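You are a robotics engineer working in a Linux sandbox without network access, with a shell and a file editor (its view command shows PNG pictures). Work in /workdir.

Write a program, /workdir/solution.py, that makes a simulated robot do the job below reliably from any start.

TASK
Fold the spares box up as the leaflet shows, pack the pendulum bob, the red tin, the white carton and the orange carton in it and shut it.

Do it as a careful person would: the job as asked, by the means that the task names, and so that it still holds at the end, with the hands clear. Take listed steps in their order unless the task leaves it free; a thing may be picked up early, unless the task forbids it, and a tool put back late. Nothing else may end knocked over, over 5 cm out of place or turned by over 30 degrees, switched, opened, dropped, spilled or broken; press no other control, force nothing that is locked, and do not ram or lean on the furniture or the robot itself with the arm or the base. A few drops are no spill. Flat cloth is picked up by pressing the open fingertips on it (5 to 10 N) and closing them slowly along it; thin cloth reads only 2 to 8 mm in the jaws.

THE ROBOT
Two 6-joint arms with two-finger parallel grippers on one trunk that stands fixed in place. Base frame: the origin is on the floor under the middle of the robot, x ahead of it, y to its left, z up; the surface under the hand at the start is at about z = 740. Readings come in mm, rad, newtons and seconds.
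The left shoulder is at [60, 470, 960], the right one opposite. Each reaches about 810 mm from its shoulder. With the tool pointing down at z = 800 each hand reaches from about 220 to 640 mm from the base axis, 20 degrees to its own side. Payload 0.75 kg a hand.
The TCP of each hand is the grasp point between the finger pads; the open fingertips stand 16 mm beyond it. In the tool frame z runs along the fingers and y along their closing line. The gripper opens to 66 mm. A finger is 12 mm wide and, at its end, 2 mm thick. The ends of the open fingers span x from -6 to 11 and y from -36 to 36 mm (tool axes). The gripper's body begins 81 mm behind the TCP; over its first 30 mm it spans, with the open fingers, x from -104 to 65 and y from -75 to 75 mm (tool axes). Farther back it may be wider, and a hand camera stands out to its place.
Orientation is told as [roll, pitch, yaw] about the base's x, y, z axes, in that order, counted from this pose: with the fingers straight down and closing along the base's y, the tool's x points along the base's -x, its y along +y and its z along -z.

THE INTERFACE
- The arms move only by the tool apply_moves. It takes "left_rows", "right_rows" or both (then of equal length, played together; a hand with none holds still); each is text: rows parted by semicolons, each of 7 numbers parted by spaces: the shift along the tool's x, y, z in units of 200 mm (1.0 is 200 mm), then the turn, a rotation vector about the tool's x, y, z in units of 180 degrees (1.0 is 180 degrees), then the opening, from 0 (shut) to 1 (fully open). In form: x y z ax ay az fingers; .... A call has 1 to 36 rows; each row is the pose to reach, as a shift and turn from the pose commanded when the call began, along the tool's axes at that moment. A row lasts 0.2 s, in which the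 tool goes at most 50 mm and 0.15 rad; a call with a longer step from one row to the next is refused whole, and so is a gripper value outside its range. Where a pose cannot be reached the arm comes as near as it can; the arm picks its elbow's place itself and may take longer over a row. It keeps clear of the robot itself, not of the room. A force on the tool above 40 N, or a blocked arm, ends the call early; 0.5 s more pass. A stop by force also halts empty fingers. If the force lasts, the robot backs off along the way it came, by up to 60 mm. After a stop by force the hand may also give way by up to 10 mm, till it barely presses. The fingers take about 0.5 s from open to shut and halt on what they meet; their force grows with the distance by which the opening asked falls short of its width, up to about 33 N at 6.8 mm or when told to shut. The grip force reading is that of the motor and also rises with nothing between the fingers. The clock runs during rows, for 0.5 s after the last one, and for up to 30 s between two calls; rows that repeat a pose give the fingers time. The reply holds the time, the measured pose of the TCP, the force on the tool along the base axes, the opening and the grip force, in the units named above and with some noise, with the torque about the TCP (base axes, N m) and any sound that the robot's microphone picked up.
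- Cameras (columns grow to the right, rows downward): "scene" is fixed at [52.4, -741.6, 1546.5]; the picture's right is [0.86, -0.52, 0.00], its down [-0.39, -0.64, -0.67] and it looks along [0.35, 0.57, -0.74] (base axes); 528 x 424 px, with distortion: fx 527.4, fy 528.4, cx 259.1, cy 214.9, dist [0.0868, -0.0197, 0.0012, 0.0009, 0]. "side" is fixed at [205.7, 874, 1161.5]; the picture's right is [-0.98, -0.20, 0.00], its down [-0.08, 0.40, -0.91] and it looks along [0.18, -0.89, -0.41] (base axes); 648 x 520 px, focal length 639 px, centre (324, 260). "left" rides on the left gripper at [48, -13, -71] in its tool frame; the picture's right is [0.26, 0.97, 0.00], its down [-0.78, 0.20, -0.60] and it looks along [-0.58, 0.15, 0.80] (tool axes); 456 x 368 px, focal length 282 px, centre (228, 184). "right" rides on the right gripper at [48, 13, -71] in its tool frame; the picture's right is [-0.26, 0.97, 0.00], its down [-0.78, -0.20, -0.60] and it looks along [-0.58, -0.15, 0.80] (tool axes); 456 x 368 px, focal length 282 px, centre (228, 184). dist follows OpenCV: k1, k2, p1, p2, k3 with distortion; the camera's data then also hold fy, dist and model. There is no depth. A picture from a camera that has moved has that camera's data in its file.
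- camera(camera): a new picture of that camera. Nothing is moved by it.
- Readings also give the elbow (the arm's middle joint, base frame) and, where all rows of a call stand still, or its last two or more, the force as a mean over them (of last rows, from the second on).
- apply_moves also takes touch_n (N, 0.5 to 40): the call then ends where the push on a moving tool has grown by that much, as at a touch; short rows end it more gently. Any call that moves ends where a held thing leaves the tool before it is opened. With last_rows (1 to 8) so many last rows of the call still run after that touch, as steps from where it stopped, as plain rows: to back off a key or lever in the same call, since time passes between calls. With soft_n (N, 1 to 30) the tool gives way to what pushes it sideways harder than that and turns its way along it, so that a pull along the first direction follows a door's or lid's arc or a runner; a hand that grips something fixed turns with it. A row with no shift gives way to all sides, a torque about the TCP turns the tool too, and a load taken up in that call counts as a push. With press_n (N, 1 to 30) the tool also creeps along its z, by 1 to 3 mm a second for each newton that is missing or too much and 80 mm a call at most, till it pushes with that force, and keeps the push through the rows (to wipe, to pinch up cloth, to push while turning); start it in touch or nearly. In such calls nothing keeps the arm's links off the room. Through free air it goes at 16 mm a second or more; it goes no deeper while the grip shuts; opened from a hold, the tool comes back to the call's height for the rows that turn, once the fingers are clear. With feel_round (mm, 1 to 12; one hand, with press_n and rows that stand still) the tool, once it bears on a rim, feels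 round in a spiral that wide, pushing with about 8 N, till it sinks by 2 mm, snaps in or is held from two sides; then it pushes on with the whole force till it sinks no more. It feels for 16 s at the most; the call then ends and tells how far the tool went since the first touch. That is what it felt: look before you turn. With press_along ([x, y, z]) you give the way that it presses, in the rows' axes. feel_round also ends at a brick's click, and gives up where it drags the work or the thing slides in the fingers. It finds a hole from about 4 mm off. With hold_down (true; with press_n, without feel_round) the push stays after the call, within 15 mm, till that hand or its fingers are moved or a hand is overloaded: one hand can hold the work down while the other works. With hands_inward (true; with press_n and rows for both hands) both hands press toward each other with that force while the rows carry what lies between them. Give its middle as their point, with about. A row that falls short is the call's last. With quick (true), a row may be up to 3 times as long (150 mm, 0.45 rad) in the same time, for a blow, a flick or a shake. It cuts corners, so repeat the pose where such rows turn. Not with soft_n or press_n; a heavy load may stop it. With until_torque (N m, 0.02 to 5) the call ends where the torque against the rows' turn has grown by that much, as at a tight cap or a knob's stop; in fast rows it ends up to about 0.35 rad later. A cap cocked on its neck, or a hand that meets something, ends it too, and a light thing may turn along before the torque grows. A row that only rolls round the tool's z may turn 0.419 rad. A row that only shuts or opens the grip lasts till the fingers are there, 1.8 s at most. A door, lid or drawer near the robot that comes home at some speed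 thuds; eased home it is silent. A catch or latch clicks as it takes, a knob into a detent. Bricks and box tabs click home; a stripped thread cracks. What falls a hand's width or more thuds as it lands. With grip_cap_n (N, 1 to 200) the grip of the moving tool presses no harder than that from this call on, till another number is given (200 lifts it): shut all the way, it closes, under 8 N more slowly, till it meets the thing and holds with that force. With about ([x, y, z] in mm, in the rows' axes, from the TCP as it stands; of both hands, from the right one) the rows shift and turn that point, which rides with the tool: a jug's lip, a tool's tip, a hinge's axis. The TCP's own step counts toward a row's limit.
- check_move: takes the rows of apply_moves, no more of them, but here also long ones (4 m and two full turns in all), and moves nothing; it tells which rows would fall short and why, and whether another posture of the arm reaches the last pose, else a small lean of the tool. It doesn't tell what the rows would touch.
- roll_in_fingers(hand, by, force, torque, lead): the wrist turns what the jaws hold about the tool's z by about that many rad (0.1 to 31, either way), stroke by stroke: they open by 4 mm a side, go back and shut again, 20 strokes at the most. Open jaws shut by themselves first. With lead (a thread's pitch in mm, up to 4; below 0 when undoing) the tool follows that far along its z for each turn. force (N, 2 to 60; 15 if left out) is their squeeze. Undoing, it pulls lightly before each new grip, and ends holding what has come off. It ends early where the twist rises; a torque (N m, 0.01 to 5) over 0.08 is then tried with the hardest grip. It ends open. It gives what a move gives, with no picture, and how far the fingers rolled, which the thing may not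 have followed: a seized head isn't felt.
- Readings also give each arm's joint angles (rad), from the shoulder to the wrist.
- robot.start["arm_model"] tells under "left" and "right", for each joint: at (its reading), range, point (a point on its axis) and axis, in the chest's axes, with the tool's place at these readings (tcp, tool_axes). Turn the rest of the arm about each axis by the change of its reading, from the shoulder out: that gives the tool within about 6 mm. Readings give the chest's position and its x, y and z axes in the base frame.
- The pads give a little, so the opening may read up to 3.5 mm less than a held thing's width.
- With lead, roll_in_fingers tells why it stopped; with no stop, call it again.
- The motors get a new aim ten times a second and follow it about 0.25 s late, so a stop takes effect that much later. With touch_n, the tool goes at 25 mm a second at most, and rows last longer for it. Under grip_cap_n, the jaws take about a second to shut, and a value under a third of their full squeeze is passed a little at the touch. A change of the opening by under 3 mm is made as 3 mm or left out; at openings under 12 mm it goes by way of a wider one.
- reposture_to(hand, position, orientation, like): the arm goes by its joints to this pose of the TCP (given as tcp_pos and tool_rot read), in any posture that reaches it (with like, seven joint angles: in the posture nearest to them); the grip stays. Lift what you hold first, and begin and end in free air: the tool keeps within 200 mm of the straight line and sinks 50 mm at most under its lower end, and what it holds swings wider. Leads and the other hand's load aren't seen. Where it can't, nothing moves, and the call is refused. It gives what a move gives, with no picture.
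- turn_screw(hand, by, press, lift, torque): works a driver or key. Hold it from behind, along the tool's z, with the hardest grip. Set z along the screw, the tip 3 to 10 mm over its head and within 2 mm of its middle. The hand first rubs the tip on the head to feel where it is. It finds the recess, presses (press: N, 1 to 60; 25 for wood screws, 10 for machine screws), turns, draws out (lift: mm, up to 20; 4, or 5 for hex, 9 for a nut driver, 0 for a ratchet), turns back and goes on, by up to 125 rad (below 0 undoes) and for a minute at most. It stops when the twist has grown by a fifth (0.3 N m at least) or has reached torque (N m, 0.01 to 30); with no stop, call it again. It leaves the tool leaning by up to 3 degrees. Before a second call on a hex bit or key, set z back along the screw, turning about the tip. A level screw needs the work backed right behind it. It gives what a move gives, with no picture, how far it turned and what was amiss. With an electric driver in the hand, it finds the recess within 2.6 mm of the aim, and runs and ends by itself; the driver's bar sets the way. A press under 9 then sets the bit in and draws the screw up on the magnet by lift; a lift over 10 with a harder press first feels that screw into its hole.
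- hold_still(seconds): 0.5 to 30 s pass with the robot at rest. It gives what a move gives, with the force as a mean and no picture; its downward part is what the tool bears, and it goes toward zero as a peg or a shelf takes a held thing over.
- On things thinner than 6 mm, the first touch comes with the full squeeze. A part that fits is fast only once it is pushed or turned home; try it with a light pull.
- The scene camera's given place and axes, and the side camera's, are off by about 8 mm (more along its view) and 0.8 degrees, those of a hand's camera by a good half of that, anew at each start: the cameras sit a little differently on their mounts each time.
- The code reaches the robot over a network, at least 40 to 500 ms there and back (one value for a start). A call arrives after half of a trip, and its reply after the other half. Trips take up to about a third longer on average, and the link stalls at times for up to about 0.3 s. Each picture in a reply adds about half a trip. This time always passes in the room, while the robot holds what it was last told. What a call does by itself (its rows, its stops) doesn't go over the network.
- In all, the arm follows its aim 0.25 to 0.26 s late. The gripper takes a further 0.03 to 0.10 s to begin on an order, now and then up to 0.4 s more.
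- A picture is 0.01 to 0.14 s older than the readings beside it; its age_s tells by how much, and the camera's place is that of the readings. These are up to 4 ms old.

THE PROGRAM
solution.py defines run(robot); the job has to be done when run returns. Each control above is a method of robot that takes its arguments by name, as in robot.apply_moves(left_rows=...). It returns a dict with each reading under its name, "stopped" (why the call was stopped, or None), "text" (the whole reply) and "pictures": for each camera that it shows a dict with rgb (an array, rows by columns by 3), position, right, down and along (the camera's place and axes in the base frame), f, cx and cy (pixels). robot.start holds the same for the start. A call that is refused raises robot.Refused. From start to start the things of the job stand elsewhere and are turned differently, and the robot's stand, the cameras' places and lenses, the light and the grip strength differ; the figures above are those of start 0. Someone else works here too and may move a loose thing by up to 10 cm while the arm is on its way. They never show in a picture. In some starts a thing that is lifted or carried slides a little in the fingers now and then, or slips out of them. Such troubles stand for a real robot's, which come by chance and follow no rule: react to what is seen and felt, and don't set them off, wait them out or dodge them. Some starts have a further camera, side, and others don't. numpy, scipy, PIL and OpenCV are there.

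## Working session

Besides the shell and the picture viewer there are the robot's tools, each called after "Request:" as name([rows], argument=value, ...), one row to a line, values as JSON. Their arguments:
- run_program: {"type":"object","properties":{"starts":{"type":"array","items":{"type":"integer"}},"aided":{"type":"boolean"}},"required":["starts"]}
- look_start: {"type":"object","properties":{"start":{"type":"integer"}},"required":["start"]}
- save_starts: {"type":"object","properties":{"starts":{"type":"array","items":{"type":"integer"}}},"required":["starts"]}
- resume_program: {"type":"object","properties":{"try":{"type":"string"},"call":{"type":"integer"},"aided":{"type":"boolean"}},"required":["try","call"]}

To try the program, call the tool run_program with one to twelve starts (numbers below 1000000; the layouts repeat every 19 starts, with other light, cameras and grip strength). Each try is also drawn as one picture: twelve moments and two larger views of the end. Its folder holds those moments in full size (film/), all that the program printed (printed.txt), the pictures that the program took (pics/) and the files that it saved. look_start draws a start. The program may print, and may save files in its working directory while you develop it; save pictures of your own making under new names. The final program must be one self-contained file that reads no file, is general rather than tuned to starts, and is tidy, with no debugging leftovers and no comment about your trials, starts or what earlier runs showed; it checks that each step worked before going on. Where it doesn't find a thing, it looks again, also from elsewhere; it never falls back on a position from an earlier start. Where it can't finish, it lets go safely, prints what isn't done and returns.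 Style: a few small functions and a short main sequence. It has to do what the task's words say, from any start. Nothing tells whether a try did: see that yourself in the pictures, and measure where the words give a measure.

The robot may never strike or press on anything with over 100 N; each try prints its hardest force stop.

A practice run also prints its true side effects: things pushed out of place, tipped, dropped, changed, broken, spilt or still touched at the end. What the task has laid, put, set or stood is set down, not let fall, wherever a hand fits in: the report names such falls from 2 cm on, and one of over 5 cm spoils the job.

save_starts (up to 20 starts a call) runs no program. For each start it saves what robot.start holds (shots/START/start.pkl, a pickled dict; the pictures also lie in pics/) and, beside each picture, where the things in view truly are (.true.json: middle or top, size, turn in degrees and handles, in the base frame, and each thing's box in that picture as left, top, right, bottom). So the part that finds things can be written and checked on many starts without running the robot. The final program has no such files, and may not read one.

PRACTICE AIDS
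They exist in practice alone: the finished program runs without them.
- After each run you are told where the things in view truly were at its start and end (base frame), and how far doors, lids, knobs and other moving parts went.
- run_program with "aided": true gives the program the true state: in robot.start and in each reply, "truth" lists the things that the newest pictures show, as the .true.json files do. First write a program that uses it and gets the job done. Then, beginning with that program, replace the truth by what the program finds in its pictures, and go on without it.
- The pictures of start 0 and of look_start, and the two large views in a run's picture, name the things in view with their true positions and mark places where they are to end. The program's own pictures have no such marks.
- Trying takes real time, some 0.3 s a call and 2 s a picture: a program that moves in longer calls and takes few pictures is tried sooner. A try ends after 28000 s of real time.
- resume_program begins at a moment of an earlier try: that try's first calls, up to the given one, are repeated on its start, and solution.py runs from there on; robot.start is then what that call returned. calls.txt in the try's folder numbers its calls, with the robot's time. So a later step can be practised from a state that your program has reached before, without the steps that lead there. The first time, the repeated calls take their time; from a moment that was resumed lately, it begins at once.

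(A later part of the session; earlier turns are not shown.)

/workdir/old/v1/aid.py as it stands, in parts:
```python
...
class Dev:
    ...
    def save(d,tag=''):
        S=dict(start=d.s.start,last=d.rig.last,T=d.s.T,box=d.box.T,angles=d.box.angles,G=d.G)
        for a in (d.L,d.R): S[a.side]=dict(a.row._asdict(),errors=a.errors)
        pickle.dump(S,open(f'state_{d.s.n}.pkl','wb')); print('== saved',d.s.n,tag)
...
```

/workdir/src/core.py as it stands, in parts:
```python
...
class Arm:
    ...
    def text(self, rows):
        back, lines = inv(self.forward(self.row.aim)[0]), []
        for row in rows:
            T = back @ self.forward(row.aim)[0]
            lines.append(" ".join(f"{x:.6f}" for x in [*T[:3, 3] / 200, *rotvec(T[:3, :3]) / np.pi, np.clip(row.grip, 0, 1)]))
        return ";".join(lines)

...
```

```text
truly, at the start (base frame, mm): spares box middle [392.0, -188.0, 741.0], turned 166.0 degrees; pendulum bob middle [412.0, 52.0, 749.0], turned -23.0 degrees; spares box inside top [392.0, -190.0, 743.0], turned 166.0 degrees; red tin middle [299.0, 163.0, 749.0], turned 131.0 degrees; white carton middle [269.0, 313.0, 749.0], turned 23.0 degrees; orange carton middle [610.0, 190.0, 750.0], turned -41.0 degrees; pendulum spider middle [402.0, 330.0, 765.0], turned -92.0 degrees; spares box right front ear middle [311.0, -53.0, 741.0], turned to -0.0 degrees (shut 90.0, open 0.0); spares box right side middle [284.0, -162.0, 741.0], turned to 0.0 degrees (shut 90.0, open 0.0); spares box front wall middle [419.0, -80.0, 741.0], turned to -0.0 degrees (shut 90.0, open 0.0); spares box wall top middle [425.0, -53.0, 741.0], turned to -0.0 degrees (shut 90.0, open 0.0); spares box inner wall middle [432.0, -27.0, 741.0], turned to 0.0 degrees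 (shut 90.0, open 0.0); spares box right back ear middle [258.0, -270.0, 741.0], turned to 0.0 degrees (shut 90.0, open 0.0); gilt bezel ring middle [570.0, 395.0, 748.0], turned -90.0 degrees; spares box back wall middle [366.0, -296.0, 741.0], turned to -0.0 degrees (shut 90.0, open 0.0); spares box left front ear middle [527.0, -105.0, 741.0], turned to -0.0 degrees (shut 90.0, open 0.0)
truly, at the end (base frame, mm): spares box middle [373.0, 41.0, 741.0], turned -180.0 degrees; pendulum bob middle [340.0, 78.0, 752.0], turned 0.0 degrees; spares box inside top [373.0, 39.0, 743.0], turned -180.0 degrees; red tin middle [409.0, 84.0, 752.0], turned 139.0 degrees; white carton middle [417.0, 9.0, 752.0], turned -90.0 degrees; orange carton middle [342.0, -4.0, 753.0], turned -88.0 degrees; pendulum spider middle [402.0, 330.0, 765.0], turned -92.0 degrees; yellow carton middle [260.0, -635.0, 750.0], turned -10.0 degrees; green carton middle [400.0, -640.0, 749.0], turned 7.0 degrees; hour two tile middle [460.0, 570.0, 745.0], turned -95.0 degrees; spares box wall top middle [373.0, 125.0, 791.0], turned to 87.0 degrees (shut 90.0, open 0.0); gilt bezel ring middle [570.0, 395.0, 748.0], turned -90.0 degrees; spares box right front ear middle [315.0, 124.0, 766.0], turned to 89.6 degrees (shut 90.0, open 0.0); spares box front wall middle [373.0, 128.0, 766.0], turned to 89.4 degrees (shut 90.0, open 0.0); spares box lid flap middle [373.0, 116.0, 777.0], turned to 88.6 degrees (shut 90.0, open 0.0); spares box inner wall middle [373.0, 121.0, 767.0], turned to 92.2 degrees (shut 90.0, open 0.0)
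truly, parts that move: spares box right front ear turns from 90 (shut) to 0 (open) degrees: -0 at the start, -9.5 to 152.5 on the way, 89.6 at the end; spares box right side turns from 90 (shut) to 0 (open) degrees: 0 at the start, 0 to 139.1 on the way, 89.5 at the end; spares box front wall turns from 90 (shut) to 0 (open) degrees: -0 at the start, -0.9 to 90.6 on the way, 89.4 at the end; spares box wall top turns from 90 (shut) to 0 (open) degrees: -0 at the start, -1.2 to 106.1 on the way, 87 at the end; spares box inner wall turns from 90 (shut) to 0 (open) degrees: 0 at the start, 0 to 108.1 on the way, 92.2 at the end; spares box right back ear turns from 90 (shut) to 0 (open) degrees: 0 at the start, -9.5 to 152.7 on the way, 89.4 at the end; spares box back wall turns from 90 (shut) to 0 (open) degrees: -0 at the start, -0.3 to 90.6 on the way, 87.2 at the end; spares box left front ear turns from 90 (shut) to 0 (open) degrees: -0 at the start, -11.6 to 152.2 on the way, 89.6 at the end
The box is folded, packed and shut.

start 271: the program ran to its end; ended at 2047 s after 759 calls; force stops 0; side effects: none; picture: runs/139_start271/film.png
truly, at the start (base frame, mm): spares box middle [405.0, -245.0, 741.0], turned 160.0 degrees; pendulum bob middle [571.0, 120.0, 749.0], turned 107.0 degrees; spares box inside top [404.0, -247.0, 743.0], turned 160.0 degrees; red tin middle [412.0, 6.0, 749.0], turned 73.0 degrees; white carton middle [256.0, 392.0, 749.0], turned 94.0 degrees; orange carton middle [501.0, 24.0, 750.0], turned -166.0 degrees; pendulum spider middle [452.0, 280.0, 765.0], turned -92.0 degrees; spares box right side middle [300.0, -208.0, 741.0], turned to 0.0 degrees (shut 90.0, open 0.0); spares box front wall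 middle [442.0, -140.0, 741.0], turned to -0.0 degrees (shut 90.0, open 0.0); spares box right front ear middle [338.0, -102.0, 741.0], turned to -0.0 degrees (shut 90.0, open 0.0); spares box wall top middle [452.0, -114.0, 741.0], turned to -0.0 degrees (shut 90.0, open 0.0); spares box back wall middle [368.0, -350.0, 741.0], turned to -0.0 degrees (shut 90.0, open 0.0); spares box right back ear middle [263.0, -312.0, 741.0], turned to 0.0 degrees (shut 90.0, open 0.0); spares box inner wall middle [461.0, -88.0, 741.0], turned to 0.0 degrees (shut 90.0, open 0.0); spares box left side middle [510.0, -282.0, 741.0], turned to 0.0 degrees (shut 90.0, open 0.0); spares box left front ear middle [547.0, -176.0, 741.0], turned to -0.0 degrees (shut 90.0, open 0.0)
truly, at the end (base frame, mm): spares box middle [378.0, 34.0, 741.0], turned 180.0 degrees; pendulum bob middle [344.0, 64.0, 752.0], turned 2.0 degrees; spares box inside top [378.0, 32.0, 743.0], turned 180.0 degrees; red tin middle [412.0, 75.0, 752.0], turned 88.0 degrees; white carton middle [418.0, 2.0, 752.0], turned 90.0 degrees; orange carton middle [345.0, -10.0, 753.0], turned 91.0 degrees; yellow carton middle [310.0, -685.0, 750.0], turned -10.0 degrees; pendulum spider middle [452.0, 280.0, 765.0], turned -92.0 degrees; green carton middle [450.0, -690.0, 749.0], turned 7.0 degrees; hour two tile middle [510.0, 520.0, 745.0], turned -95.0 degrees; spares box wall top middle [378.0, 117.0, 791.0], turned to 88.1 degrees (shut 90.0, open 0.0); spares box right front ear middle [320.0, 117.0, 766.0], turned to 89.6 degrees (shut 90.0, open 0.0); spares box front wall middle [378.0, 120.0, 766.0], turned to 89.4 degrees (shut 90.0, open 0.0); spares box inner wall middle [378.0, 113.0, 767.0], turned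 to 91.1 degrees (shut 90.0, open 0.0); spares box lid flap middle [378.0, 109.0, 772.0], turned to 87.6 degrees (shut 90.0, open 0.0); hour one tile middle [510.0, 605.0, 745.0], turned -71.0 degrees
truly, parts that move: spares box right side turns from 90 (shut) to 0 (open) degrees: 0 at the start, 0 to 138.5 on the way, 89.5 at the end; spares box front wall turns from 90 (shut) to 0 (open) degrees: -0 at the start, -0.3 to 90.6 on the way, 89.4 at the end; spares box right front ear turns from 90 (shut) to 0 (open) degrees: -0 at the start, -8.2 to 150.2 on the way, 89.6 at the end; spares box wall top turns from 90 (shut) to 0 (open) degrees: -0 at the start, -0 to 106.3 on the way, 88.1 at the end; spares box back wall turns from 90 (shut) to 0 (open) degrees: -0 at the start, -0.2 to 90.6 on the way, 87.3 at the end; spares box right back ear turns from 90 (shut) to 0 (open) degrees: 0 at the start, -8.1 to 152.5 on the way, 89.4 at the end; spares box inner wall turns from 90 (shut) to 0 (open) degrees: 0 at the start, 0 to 107.5 on the way, 91.1 at the end; spares box left side turns from 90 (shut) to 0 (open) degrees: 0 at the start, 0 to 140.5 on the way, 89.5 at the end
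The box is folded, packed and shut.

start 272: the program ran to its end; ended at 2167 s after 825 calls; force stops 1, the hardest at 40 N; side effects: none; picture: runs/139_start272/film.png
truly, at the start (base frame, mm): spares box middle [322.0, -224.0, 741.0], turned 172.0 degrees; pendulum bob middle [443.0, 155.0, 749.0], turned -95.0 degrees; spares box inside top [322.0, -226.0, 743.0], turned 172.0 degrees; red tin middle [434.0, 32.0, 749.0], turned 100.0 degrees; white carton middle [341.0, 229.0, 749.0], turned -121.0 degrees; orange carton middle [530.0, 36.0, 750.0], turned 83.0 degrees; spares box front wall middle [336.0, -114.0, 741.0], turned to -0.0 degrees (shut 90.0, open 0.0); spares box wall top middle [340.0, -86.0, 741.0], turned to -0.0 degrees (shut 90.0, open 0.0); spares box inner wall middle [344.0, -59.0, 741.0], turned to -0.0 degrees (shut 90.0, open 0.0); spares box right front ear middle [227.0, -98.0, 741.0], turned to -0.0 degrees (shut 90.0, open 0.0); spares box right side middle [212.0, -210.0, 741.0], turned to -0.0 degrees (shut 90.0, open 0.0); spares box left front ear middle [447.0, -127.0, 741.0], turned to -0.0 degrees (shut 90.0, open 0.0); pendulum spider middle [452.0, 280.0, 765.0], turned -92.0 degrees; spares box left side middle [432.0, -239.0, 741.0], turned to 0.0 degrees (shut 90.0, open 0.0); spares box back wall middle [307.0, -334.0, 741.0], turned to -0.0 degrees (shut 90.0, open 0.0); spares box right back ear middle [197.0, -319.0, 741.0], turned to 0.0 degrees (shut 90.0, open 0.0)
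truly, at the end (base frame, mm): spares box middle [365.0, 48.0, 741.0], turned -179.0 degrees; pendulum bob middle [332.0, 81.0, 752.0], turned -176.0 degrees; spares box inside top [365.0, 46.0, 743.0], turned -179.0 degrees; red tin middle [398.0, 91.0, 752.0], turned 109.0 degrees; white carton middle [405.0, 14.0, 752.0], turned -89.0 degrees; orange carton middle [333.0, 7.0, 753.0], turned 91.0 degrees; yellow carton middle [310.0, -685.0, 750.0], turned -10.0 degrees; pendulum spider middle [452.0, 280.0, 765.0], turned -92.0 degrees; green carton middle [450.0, -690.0, 749.0], turned 7.0 degrees; hour two tile middle [510.0, 520.0, 745.0], turned -95.0 degrees; spares box wall top middle [363.0, 131.0, 791.0], turned to 88.3 degrees (shut 90.0, open 0.0); spares box front wall middle [363.0, 135.0, 766.0], turned to 89.4 degrees (shut 90.0, open 0.0); spares box right front ear middle [306.0, 130.0, 766.0], turned to 89.6 degrees (shut 90.0, open 0.0); spares box inner wall middle [363.0, 127.0, 767.0], turned to 90.9 degrees (shut 90.0, open 0.0); spares box lid flap middle [364.0, 123.0, 772.0], turned to 87.5 degrees (shut 90.0, open 0.0); spares box left front ear middle [421.0, 132.0, 766.0], turned to 89.6 degrees (shut 90.0, open 0.0)
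truly, parts that move: spares box front wall turns from 90 (shut) to 0 (open) degrees: -0 at the start, -0.8 to 90.6 on the way, 89.4 at the end; spares box wall top turns from 90 (shut) to 0 (open) degrees: -0 at the start, -0.2 to 109.5 on the way, 88.3 at the end; spares box inner wall turns from 90 (shut) to 0 (open) degrees: -0 at the start, -0 to 109 on the way, 90.9 at the end; spares box right front ear turns from 90 (shut) to 0 (open) degrees: -0 at the start, -10.4 to 148.8 on the way, 89.6 at the end; spares box right side turns from 90 (shut) to 0 (open) degrees: -0 at the start, -0 to 139.6 on the way, 89.5 at the end; spares box left front ear turns from 90 (shut) to 0 (open) degrees: -0 at the start, -10.7 to 153.7 on the way, 89.6 at the end; spares box left side turns from 90 (shut) to 0 (open) degrees: 0 at the start, 0 to 139.7 on the way, 89.5 at the end; spares box back wall turns from 90 (shut) to 0 (open) degrees: -0 at the start, -0.3 to 90.5 on the way, 87.3 at the end
The box is folded, packed and shut.

start 273: the program ran to its end; ended at 2073 s after 813 calls; force stops 0; side effects: none; picture: runs/139_start273/film.png
truly, at the start (base frame, mm): spares box middle [303.0, -229.0, 741.0], turned 157.0 degrees; pendulum bob middle [244.0, 44.0, 749.0], turned -139.0 degrees; spares box inside top [302.0, -230.0, 743.0], turned 157.0 degrees; red tin middle [601.0, 103.0, 749.0], turned -89.0 degrees; white carton middle [240.0, 268.0, 749.0], turned 116.0 degrees; orange carton middle [409.0, 41.0, 750.0], turned -79.0 degrees; pendulum spider middle [402.0, 330.0, 765.0], turned -92.0 degrees; spares box right front ear middle [245.0, -82.0, 741.0], turned to -0.0 degrees (shut 90.0, open 0.0); spares box front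 wall middle [347.0, -126.0, 741.0], turned to -0.0 degrees (shut 90.0, open 0.0); spares box wall top middle [357.0, -101.0, 741.0], turned to -0.0 degrees (shut 90.0, open 0.0); spares box inner wall middle [368.0, -75.0, 741.0], turned to -0.0 degrees (shut 90.0, open 0.0); spares box right side middle [201.0, -185.0, 741.0], turned to 0.0 degrees (shut 90.0, open 0.0); spares box left front ear middle [449.0, -169.0, 741.0], turned to -0.0 degrees (shut 90.0, open 0.0); gilt bezel ring middle [570.0, 395.0, 748.0], turned -90.0 degrees; spares box left side middle [405.0, -272.0, 741.0], turned to -0.0 degrees (shut 90.0, open 0.0); spares box back wall middle [259.0, -331.0, 741.0], turned to -0.0 degrees (shut 90.0, open 0.0)
truly, at the end (base frame, mm): spares box middle [369.0, 45.0, 741.0], turned -179.0 degrees; pendulum bob middle [335.0, 81.0, 752.0], turned -177.0 degrees; spares box inside top [369.0, 44.0, 743.0], turned -179.0 degrees; red tin middle [403.0, 90.0, 752.0], turned -125.0 degrees; white carton middle [410.0, 11.0, 752.0], turned 91.0 degrees; orange carton middle [341.0, 1.0, 753.0], turned -90.0 degrees; pendulum spider middle [402.0, 330.0, 765.0], turned -92.0 degrees; yellow carton middle [260.0, -635.0, 750.0], turned -10.0 degrees; green carton middle [400.0, -640.0, 749.0], turned 7.0 degrees; hour two tile middle [460.0, 570.0, 745.0], turned -95.0 degrees; spares box wall top middle [369.0, 129.0, 791.0], turned to 88.7 degrees (shut 90.0, open 0.0); gilt bezel ring middle [570.0, 395.0, 748.0], turned -90.0 degrees; spares box right front ear middle [311.0, 128.0, 766.0], turned to 89.6 degrees (shut 90.0, open 0.0); spares box front wall middle [369.0, 132.0, 766.0], turned to 89.4 degrees (shut 90.0, open 0.0); spares box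 inner wall middle [369.0, 125.0, 767.0], turned to 90.4 degrees (shut 90.0, open 0.0); spares box lid flap middle [369.0, 121.0, 764.0], turned to 87.7 degrees (shut 90.0, open 0.0)
truly, parts that move: spares box right front ear turns from 90 (shut) to 0 (open) degrees: -0 at the start, -4.5 to 151.7 on the way, 89.6 at the end; spares box front wall turns from 90 (shut) to 0 (open) degrees: -0 at the start, -0.2 to 91.4 on the way, 89.4 at the end; spares box wall top turns from 90 (shut) to 0 (open) degrees: -0 at the start, -0 to 108.8 on the way, 88.7 at the end; spares box inner wall turns from 90 (shut) to 0 (open) degrees: -0 at the start, -0 to 107.7 on the way, 90.4 at the end; spares box right side turns from 90 (shut) to 0 (open) degrees: 0 at the start, 0 to 136.7 on the way, 89.5 at the end; spares box left front ear turns from 90 (shut) to 0 (open) degrees: -0 at the start, -7.7 to 161.7 on the way, 89.6 at the end; spares box left side turns from 90 (shut) to 0 (open) degrees: -0 at the start, -0 to 138.2 on the way, 89.5 at the end; spares box back wall turns from 90 (shut) to 0 (open) degrees: -0 at the start, -0.3 to 90.5 on the way, 89.9 at the end
The box is folded, packed and shut.

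start 274: the program ran to its end; ended at 2060 s after 845 calls; force stops 0; side effects: none; picture: runs/139_start274/film.png
truly, at the start (base frame, mm): spares box middle [399.0, -339.0, 741.0], turned -151.0 degrees; pendulum bob middle [384.0, 22.0, 749.0], turned 1.0 degrees; spares box inside top [400.0, -340.0, 743.0], turned -151.0 degrees; red tin middle [521.0, 104.0, 749.0], turned -15.0 degrees; white carton middle [464.0, 318.0, 749.0], turned -97.0 degrees; orange carton middle [542.0, -63.0, 750.0], turned -20.0 degrees; spares box front wall middle [345.0, -241.0, 741.0], turned to -0.0 degrees (shut 90.0, open 0.0); spares box wall top middle [332.0, -217.0, 741.0], turned to -0.0 degrees (shut 90.0, open 0.0); spares box left front ear middle [442.0, -187.0, 741.0], turned to -0.0 degrees (shut 90.0, open 0.0); spares box left side middle [496.0, -286.0, 741.0], turned to 0.0 degrees (shut 90.0, open 0.0); spares box inner wall middle [319.0, -193.0, 741.0], turned to 0.0 degrees (shut 90.0, open 0.0); spares box right front ear middle [247.0, -293.0, 741.0], turned to -0.0 degrees (shut 90.0, open 0.0); spares box right side middle [301.0, -392.0, 741.0], turned to 0.0 degrees (shut 90.0, open 0.0); spares box back wall middle [452.0, -437.0, 741.0], turned to -0.0 degrees (shut 90.0, open 0.0); spares box left back ear middle [549.0, -383.0, 741.0], turned to 0.0 degrees (shut 90.0, open 0.0); pendulum spider middle [502.0, 230.0, 765.0], turned -92.0 degrees
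truly, at the end (base frame, mm): spares box middle [362.0, 42.0, 741.0], turned -180.0 degrees; pendulum bob middle [328.0, 75.0, 752.0], turned 7.0 degrees; spares box inside top [362.0, 40.0, 743.0], turned -180.0 degrees; red tin middle [395.0, 82.0, 752.0], turned -10.0 degrees; white carton middle [403.0, 10.0, 752.0], turned -89.0 degrees; orange carton middle [333.0, -4.0, 753.0], turned -89.0 degrees; yellow carton middle [360.0, -735.0, 750.0], turned -10.0 degrees; pendulum spider middle [502.0, 230.0, 765.0], turned -92.0 degrees; spares box wall top middle [362.0, 125.0, 791.0], turned to 89.3 degrees (shut 90.0, open 0.0); hour two tile middle [560.0, 470.0, 745.0], turned -95.0 degrees; spares box front wall middle [362.0, 129.0, 766.0], turned to 89.4 degrees (shut 90.0, open 0.0); spares box right front ear middle [304.0, 125.0, 766.0], turned to 89.6 degrees (shut 90.0, open 0.0); spares box inner wall middle [362.0, 121.0, 766.0], turned to 89.9 degrees (shut 90.0, open 0.0); spares box lid flap middle [362.0, 117.0, 773.0], turned to 87.7 degrees (shut 90.0, open 0.0); spares box left front ear middle [419.0, 126.0, 766.0], turned to 89.6 degrees (shut 90.0, open 0.0); green carton middle [500.0, -740.0, 749.0], turned 7.0 degrees
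truly, parts that move: spares box front wall turns from 90 (shut) to 0 (open) degrees: -0 at the start, -0.2 to 90.5 on the way, 89.4 at the end; spares box wall top turns from 90 (shut) to 0 (open) degrees: -0 at the start, -0.3 to 110.1 on the way, 89.3 at the end; spares box left front ear turns from 90 (shut) to 0 (open) degrees: -0 at the start, -6.1 to 156.3 on the way, 89.6 at the end; spares box left side turns from 90 (shut) to 0 (open) degrees: 0 at the start, 0 to 137.5 on the way, 89.5 at the end; spares box inner wall turns from 90 (shut) to 0 (open) degrees: 0 at the start, 0 to 109.2 on the way, 89.9 at the end; spares box right front ear turns from 90 (shut) to 0 (open) degrees: -0 at the start, -9 to 152.5 on the way, 89.6 at the end; spares box right side turns from 90 (shut) to 0 (open) degrees: 0 at the start, 0 to 138.9 on the way, 89.5 at the end; spares box back wall turns from 90 (shut) to 0 (open) degrees: -0 at the start, -0.2 to 90.5 on the way, 87.3 at the end
The box is folded, packed and shut.

start 275: the program ran to its end; ended at 2101 s after 836 calls; force stops 0; side effects: none; picture: runs/139_start275/film.png
truly, at the start (base frame, mm): spares box middle [470.0, -302.0, 741.0], turned 166.0 degrees; pendulum bob middle [610.0, -37.0, 749.0], turned 49.0 degrees; spares box inside top [470.0, -304.0, 743.0], turned 166.0 degrees; red tin middle [394.0, -55.0, 749.0], turned -34.0 degrees; white carton middle [310.0, 267.0, 749.0], turned 104.0 degrees; orange carton middle [503.0, 55.0, 750.0], turned 85.0 degrees; spares box right front ear middle [389.0, -167.0, 741.0], turned to -0.0 degrees (shut 90.0, open 0.0); spares box right side middle [362.0, -276.0, 741.0], turned to 0.0 degrees (shut 90.0, open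 0.0); spares box front wall middle [496.0, -194.0, 741.0], turned to -0.0 degrees (shut 90.0, open 0.0); spares box wall top middle [503.0, -167.0, 741.0], turned to -0.0 degrees (shut 90.0, open 0.0); spares box inner wall middle [509.0, -140.0, 741.0], turned to 0.0 degrees (shut 90.0, open 0.0); spares box right back ear middle [336.0, -384.0, 741.0], turned to 0.0 degrees (shut 90.0, open 0.0); pendulum spider middle [502.0, 230.0, 765.0], turned -92.0 degrees; spares box back wall middle [444.0, -411.0, 741.0], turned to -0.0 degrees (shut 90.0, open 0.0); spares box left front ear middle [604.0, -219.0, 741.0], turned to -0.0 degrees (shut 90.0, open 0.0); spares box left side middle [578.0, -329.0, 741.0], turned to 0.0 degrees (shut 90.0, open 0.0)
truly, at the end (base frame, mm): spares box middle [368.0, 47.0, 741.0], turned -179.0 degrees; pendulum bob middle [334.0, 80.0, 752.0], turned 2.0 degrees; spares box inside top [368.0, 45.0, 743.0], turned -179.0 degrees; red tin middle [404.0, 88.0, 752.0], turned -18.0 degrees; white carton middle [410.0, 12.0, 752.0], turned 91.0 degrees; orange carton middle [338.0, 5.0, 753.0], turned 90.0 degrees; yellow carton middle [360.0, -735.0, 750.0], turned -10.0 degrees; pendulum spider middle [502.0, 230.0, 765.0], turned -92.0 degrees; spares box wall top middle [367.0, 130.0, 791.0], turned to 86.3 degrees (shut 90.0, open 0.0); hour two tile middle [560.0, 470.0, 745.0], turned -95.0 degrees; spares box front wall middle [367.0, 134.0, 766.0], turned to 89.4 degrees (shut 90.0, open 0.0); spares box right front ear middle [309.0, 129.0, 766.0], turned to 89.6 degrees (shut 90.0, open 0.0); spares box inner wall middle [367.0, 126.0, 767.0], turned to 92.8 degrees (shut 90.0, open 0.0); spares box lid flap middle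 [367.0, 122.0, 771.0], turned to 87.2 degrees (shut 90.0, open 0.0); spares box left front ear middle [424.0, 131.0, 766.0], turned to 89.6 degrees (shut 90.0, open 0.0); green carton middle [500.0, -740.0, 749.0], turned 7.0 degrees
truly, parts that move: spares box right front ear turns from 90 (shut) to 0 (open) degrees: -0 at the start, -9.2 to 151.1 on the way, 89.6 at the end; spares box right side turns from 90 (shut) to 0 (open) degrees: 0 at the start, 0 to 139 on the way, 89.5 at the end; spares box front wall turns from 90 (shut) to 0 (open) degrees: -0 at the start, -0.8 to 90.6 on the way, 89.4 at the end; spares box wall top turns from 90 (shut) to 0 (open) degrees: -0 at the start, -0.5 to 109.1 on the way, 86.3 at the end; spares box inner wall turns from 90 (shut) to 0 (open) degrees: 0 at the start, 0 to 107.5 on the way, 92.8 at the end; spares box right back ear turns from 90 (shut) to 0 (open) degrees: 0 at the start, -9.2 to 151 on the way, 89.4 at the end; spares box back wall turns from 90 (shut) to 0 (open) degrees: -0 at the start, -0.5 to 90.5 on the way, 87.4 at the end; spares box left front ear turns from 90 (shut) to 0 (open) degrees: -0 at the start, -5.9 to 159.6 on the way, 89.6 at the end
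The box is folded, packed and shut.
```

```bash
cd /workdir && ls runs/139_start267/film runs/139_start267/pics | head -30; ls runs/139_start267/pics | wc -l; head -3 runs/139_start267/calls.txt; cut -d' ' -f4- runs/139_start267/calls.txt | sed 's/^ *s *//' | sort | uniq -c | sort -rn | head -5
python3 - <<'E'
import glob
from PIL import Image, ImageDraw
dirs=sorted(glob.glob('runs/138_start*'))+sorted(glob.glob('runs/139_start*'))
W,H=264,212
M=Image.new('RGB',(W*6,H*4))
for i,d in enumerate(dirs):
    f=sorted(glob.glob(d+'/film/*'))
    im=Image.open(d+'/film.png').convert('RGB').crop((960+36,400,960+284,600)).resize((W,H),Image.LANCZOS)
    ImageDraw.Draw(im).text((4,4),d.split('start')[1],fill=(255,255,0))
    M.paste(im,(i%6*W,i//6*H))
M.save('ends_138_139.png')
E
```

```text
runs/139_start267/film:
00_0s.png
01_47s.png
02_112s.png
03_170s.png
04_276s.png
05_434s.png
06_704s.png
07_919s.png
08_1140s.png
09_1335s.png
10_1644s.png
11_1964s.png

runs/139_start267/pics:
000_left.json
000_left.png
000_right.json
000_right.png
000_scene.json
000_scene.png
000_side.json
000_side.png
001_scene.json
001_scene.png
002_right.json
002_right.png
006_right.json
006_right.png
008_right.json
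428
1 0.1 s camera
2 0.4 s camera
3 3.1 s apply_moves
    585 apply_moves
    210 camera
      9 hold_still
```

View /workdir/ends_138_139.png

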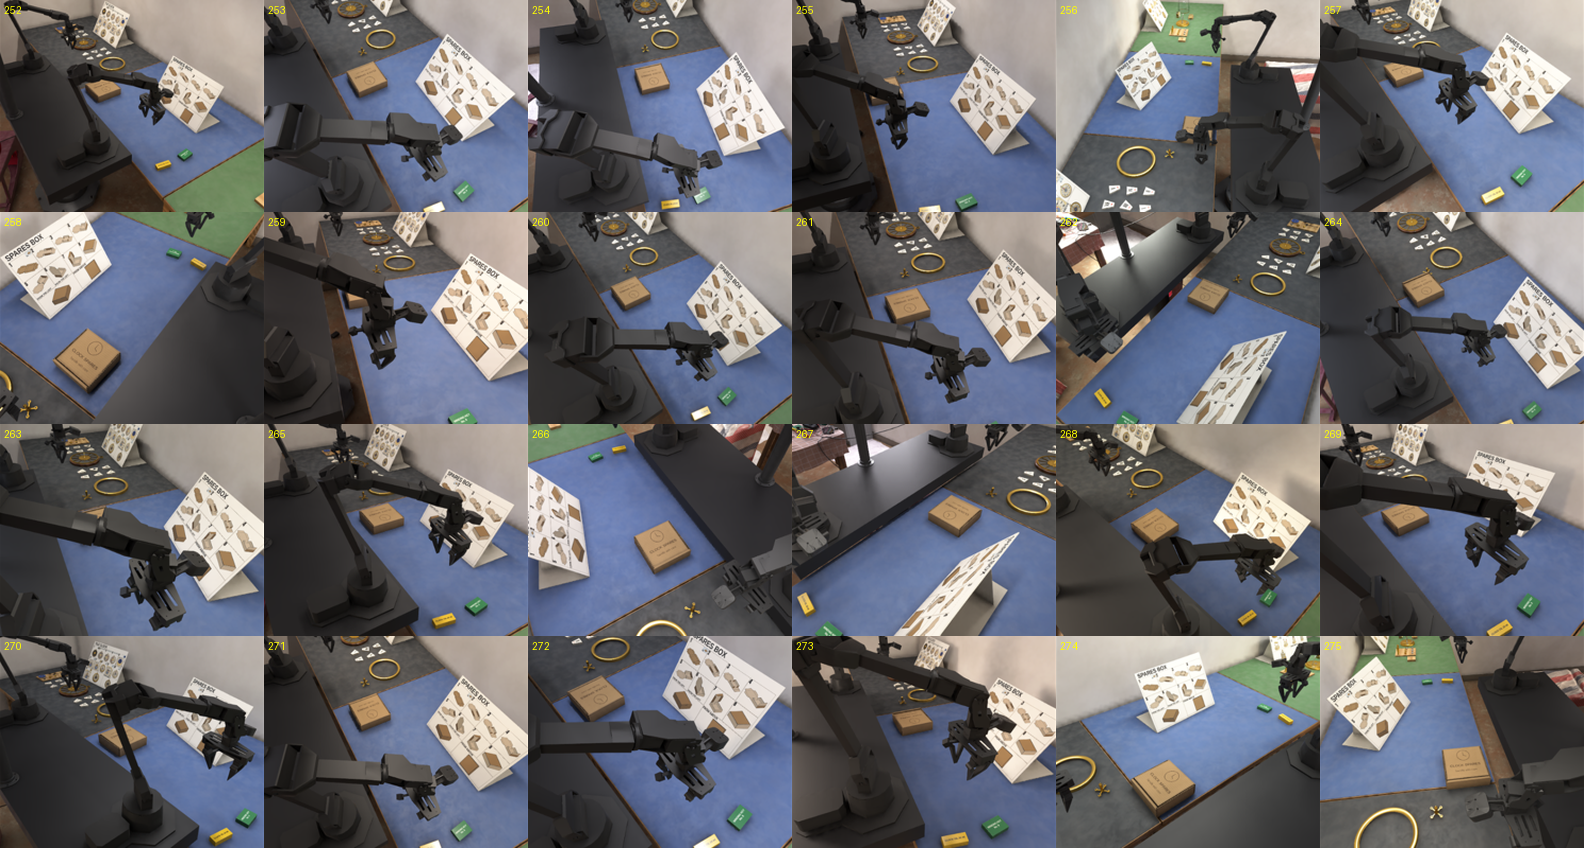

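```bash
cd /workdir && python3 - <<'E'
import glob
from PIL import Image, ImageDraw
dirs=sorted(glob.glob('runs/138_start*'))+sorted(glob.glob('runs/139_start*'))
W,H=264,212
M=Image.new('RGB',(W*6,H*4))
for i,d in enumerate(dirs):
    f=sorted(glob.glob(d+'/pics/*_right.png'))[-1]
    im=Image.open(f).convert('RGB').resize((W,H),Image.LANCZOS)
    ImageDraw.Draw(im).text((4,4),d.split('start')[1]+' '+f.split('/')[-1][:3],fill=(255,255,0))
    M.paste(im,(i%6*W,i//6*H))
M.save('ends_hand_138_139.png')
E
md5sum solution.py old/solution_138.py runs/139_start275/solution.py; grep -n 'open(\|pickle\|truth\|import os\|#' solution.py | head
```

```text
990df81e3e6894b37ed8532a36ab0cdf  solution.py
990df81e3e6894b37ed8532a36ab0cdf  old/solution_138.py
990df81e3e6894b37ed8532a36ab0cdf  runs/139_start275/solution.py
```

View /workdir/ends_hand_138_139.png

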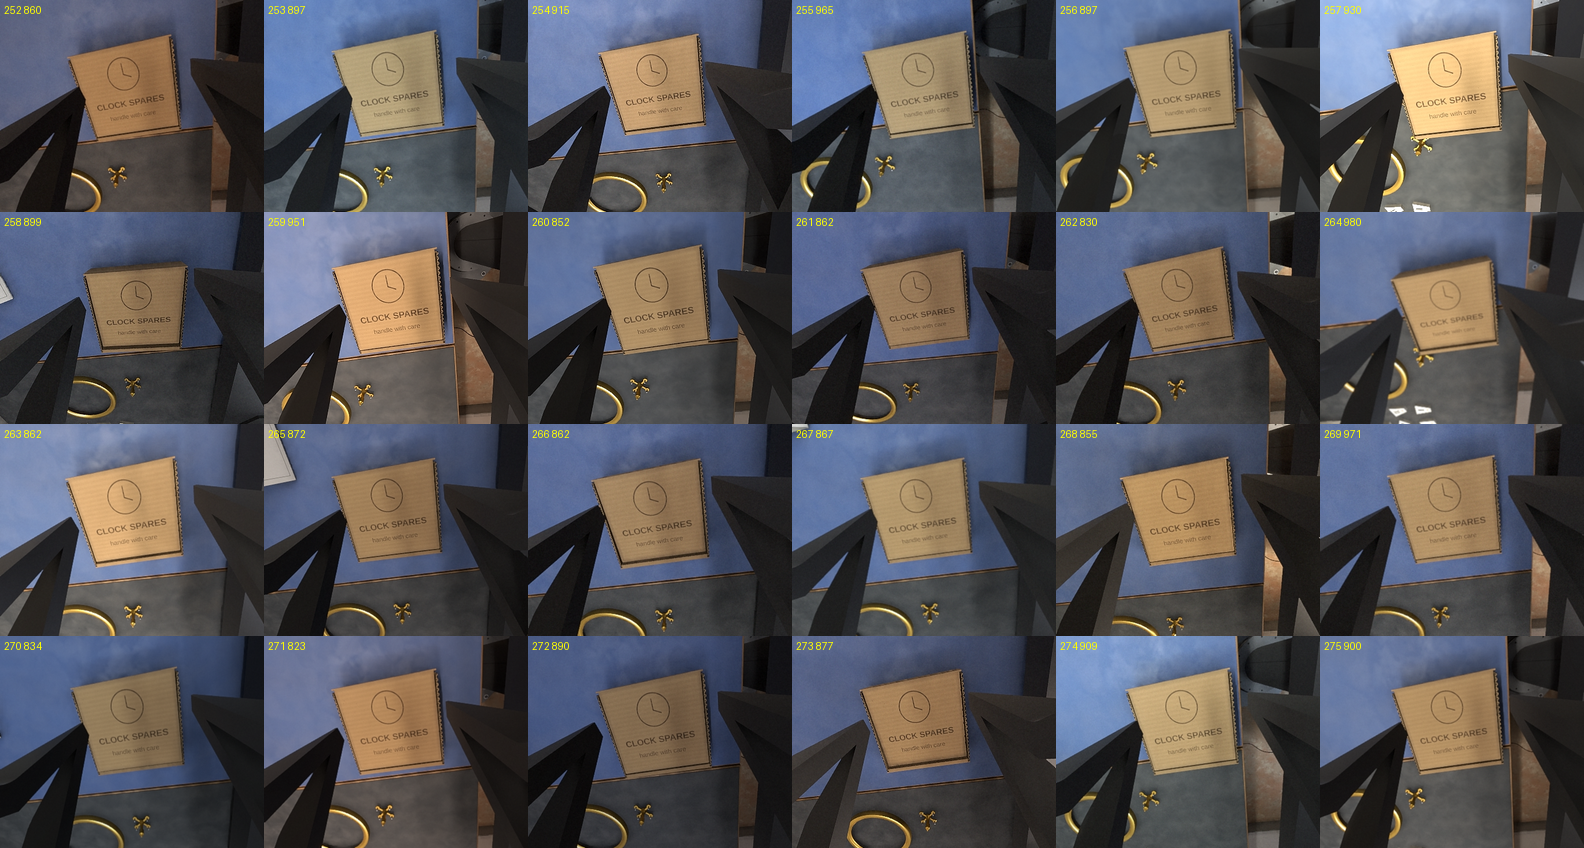

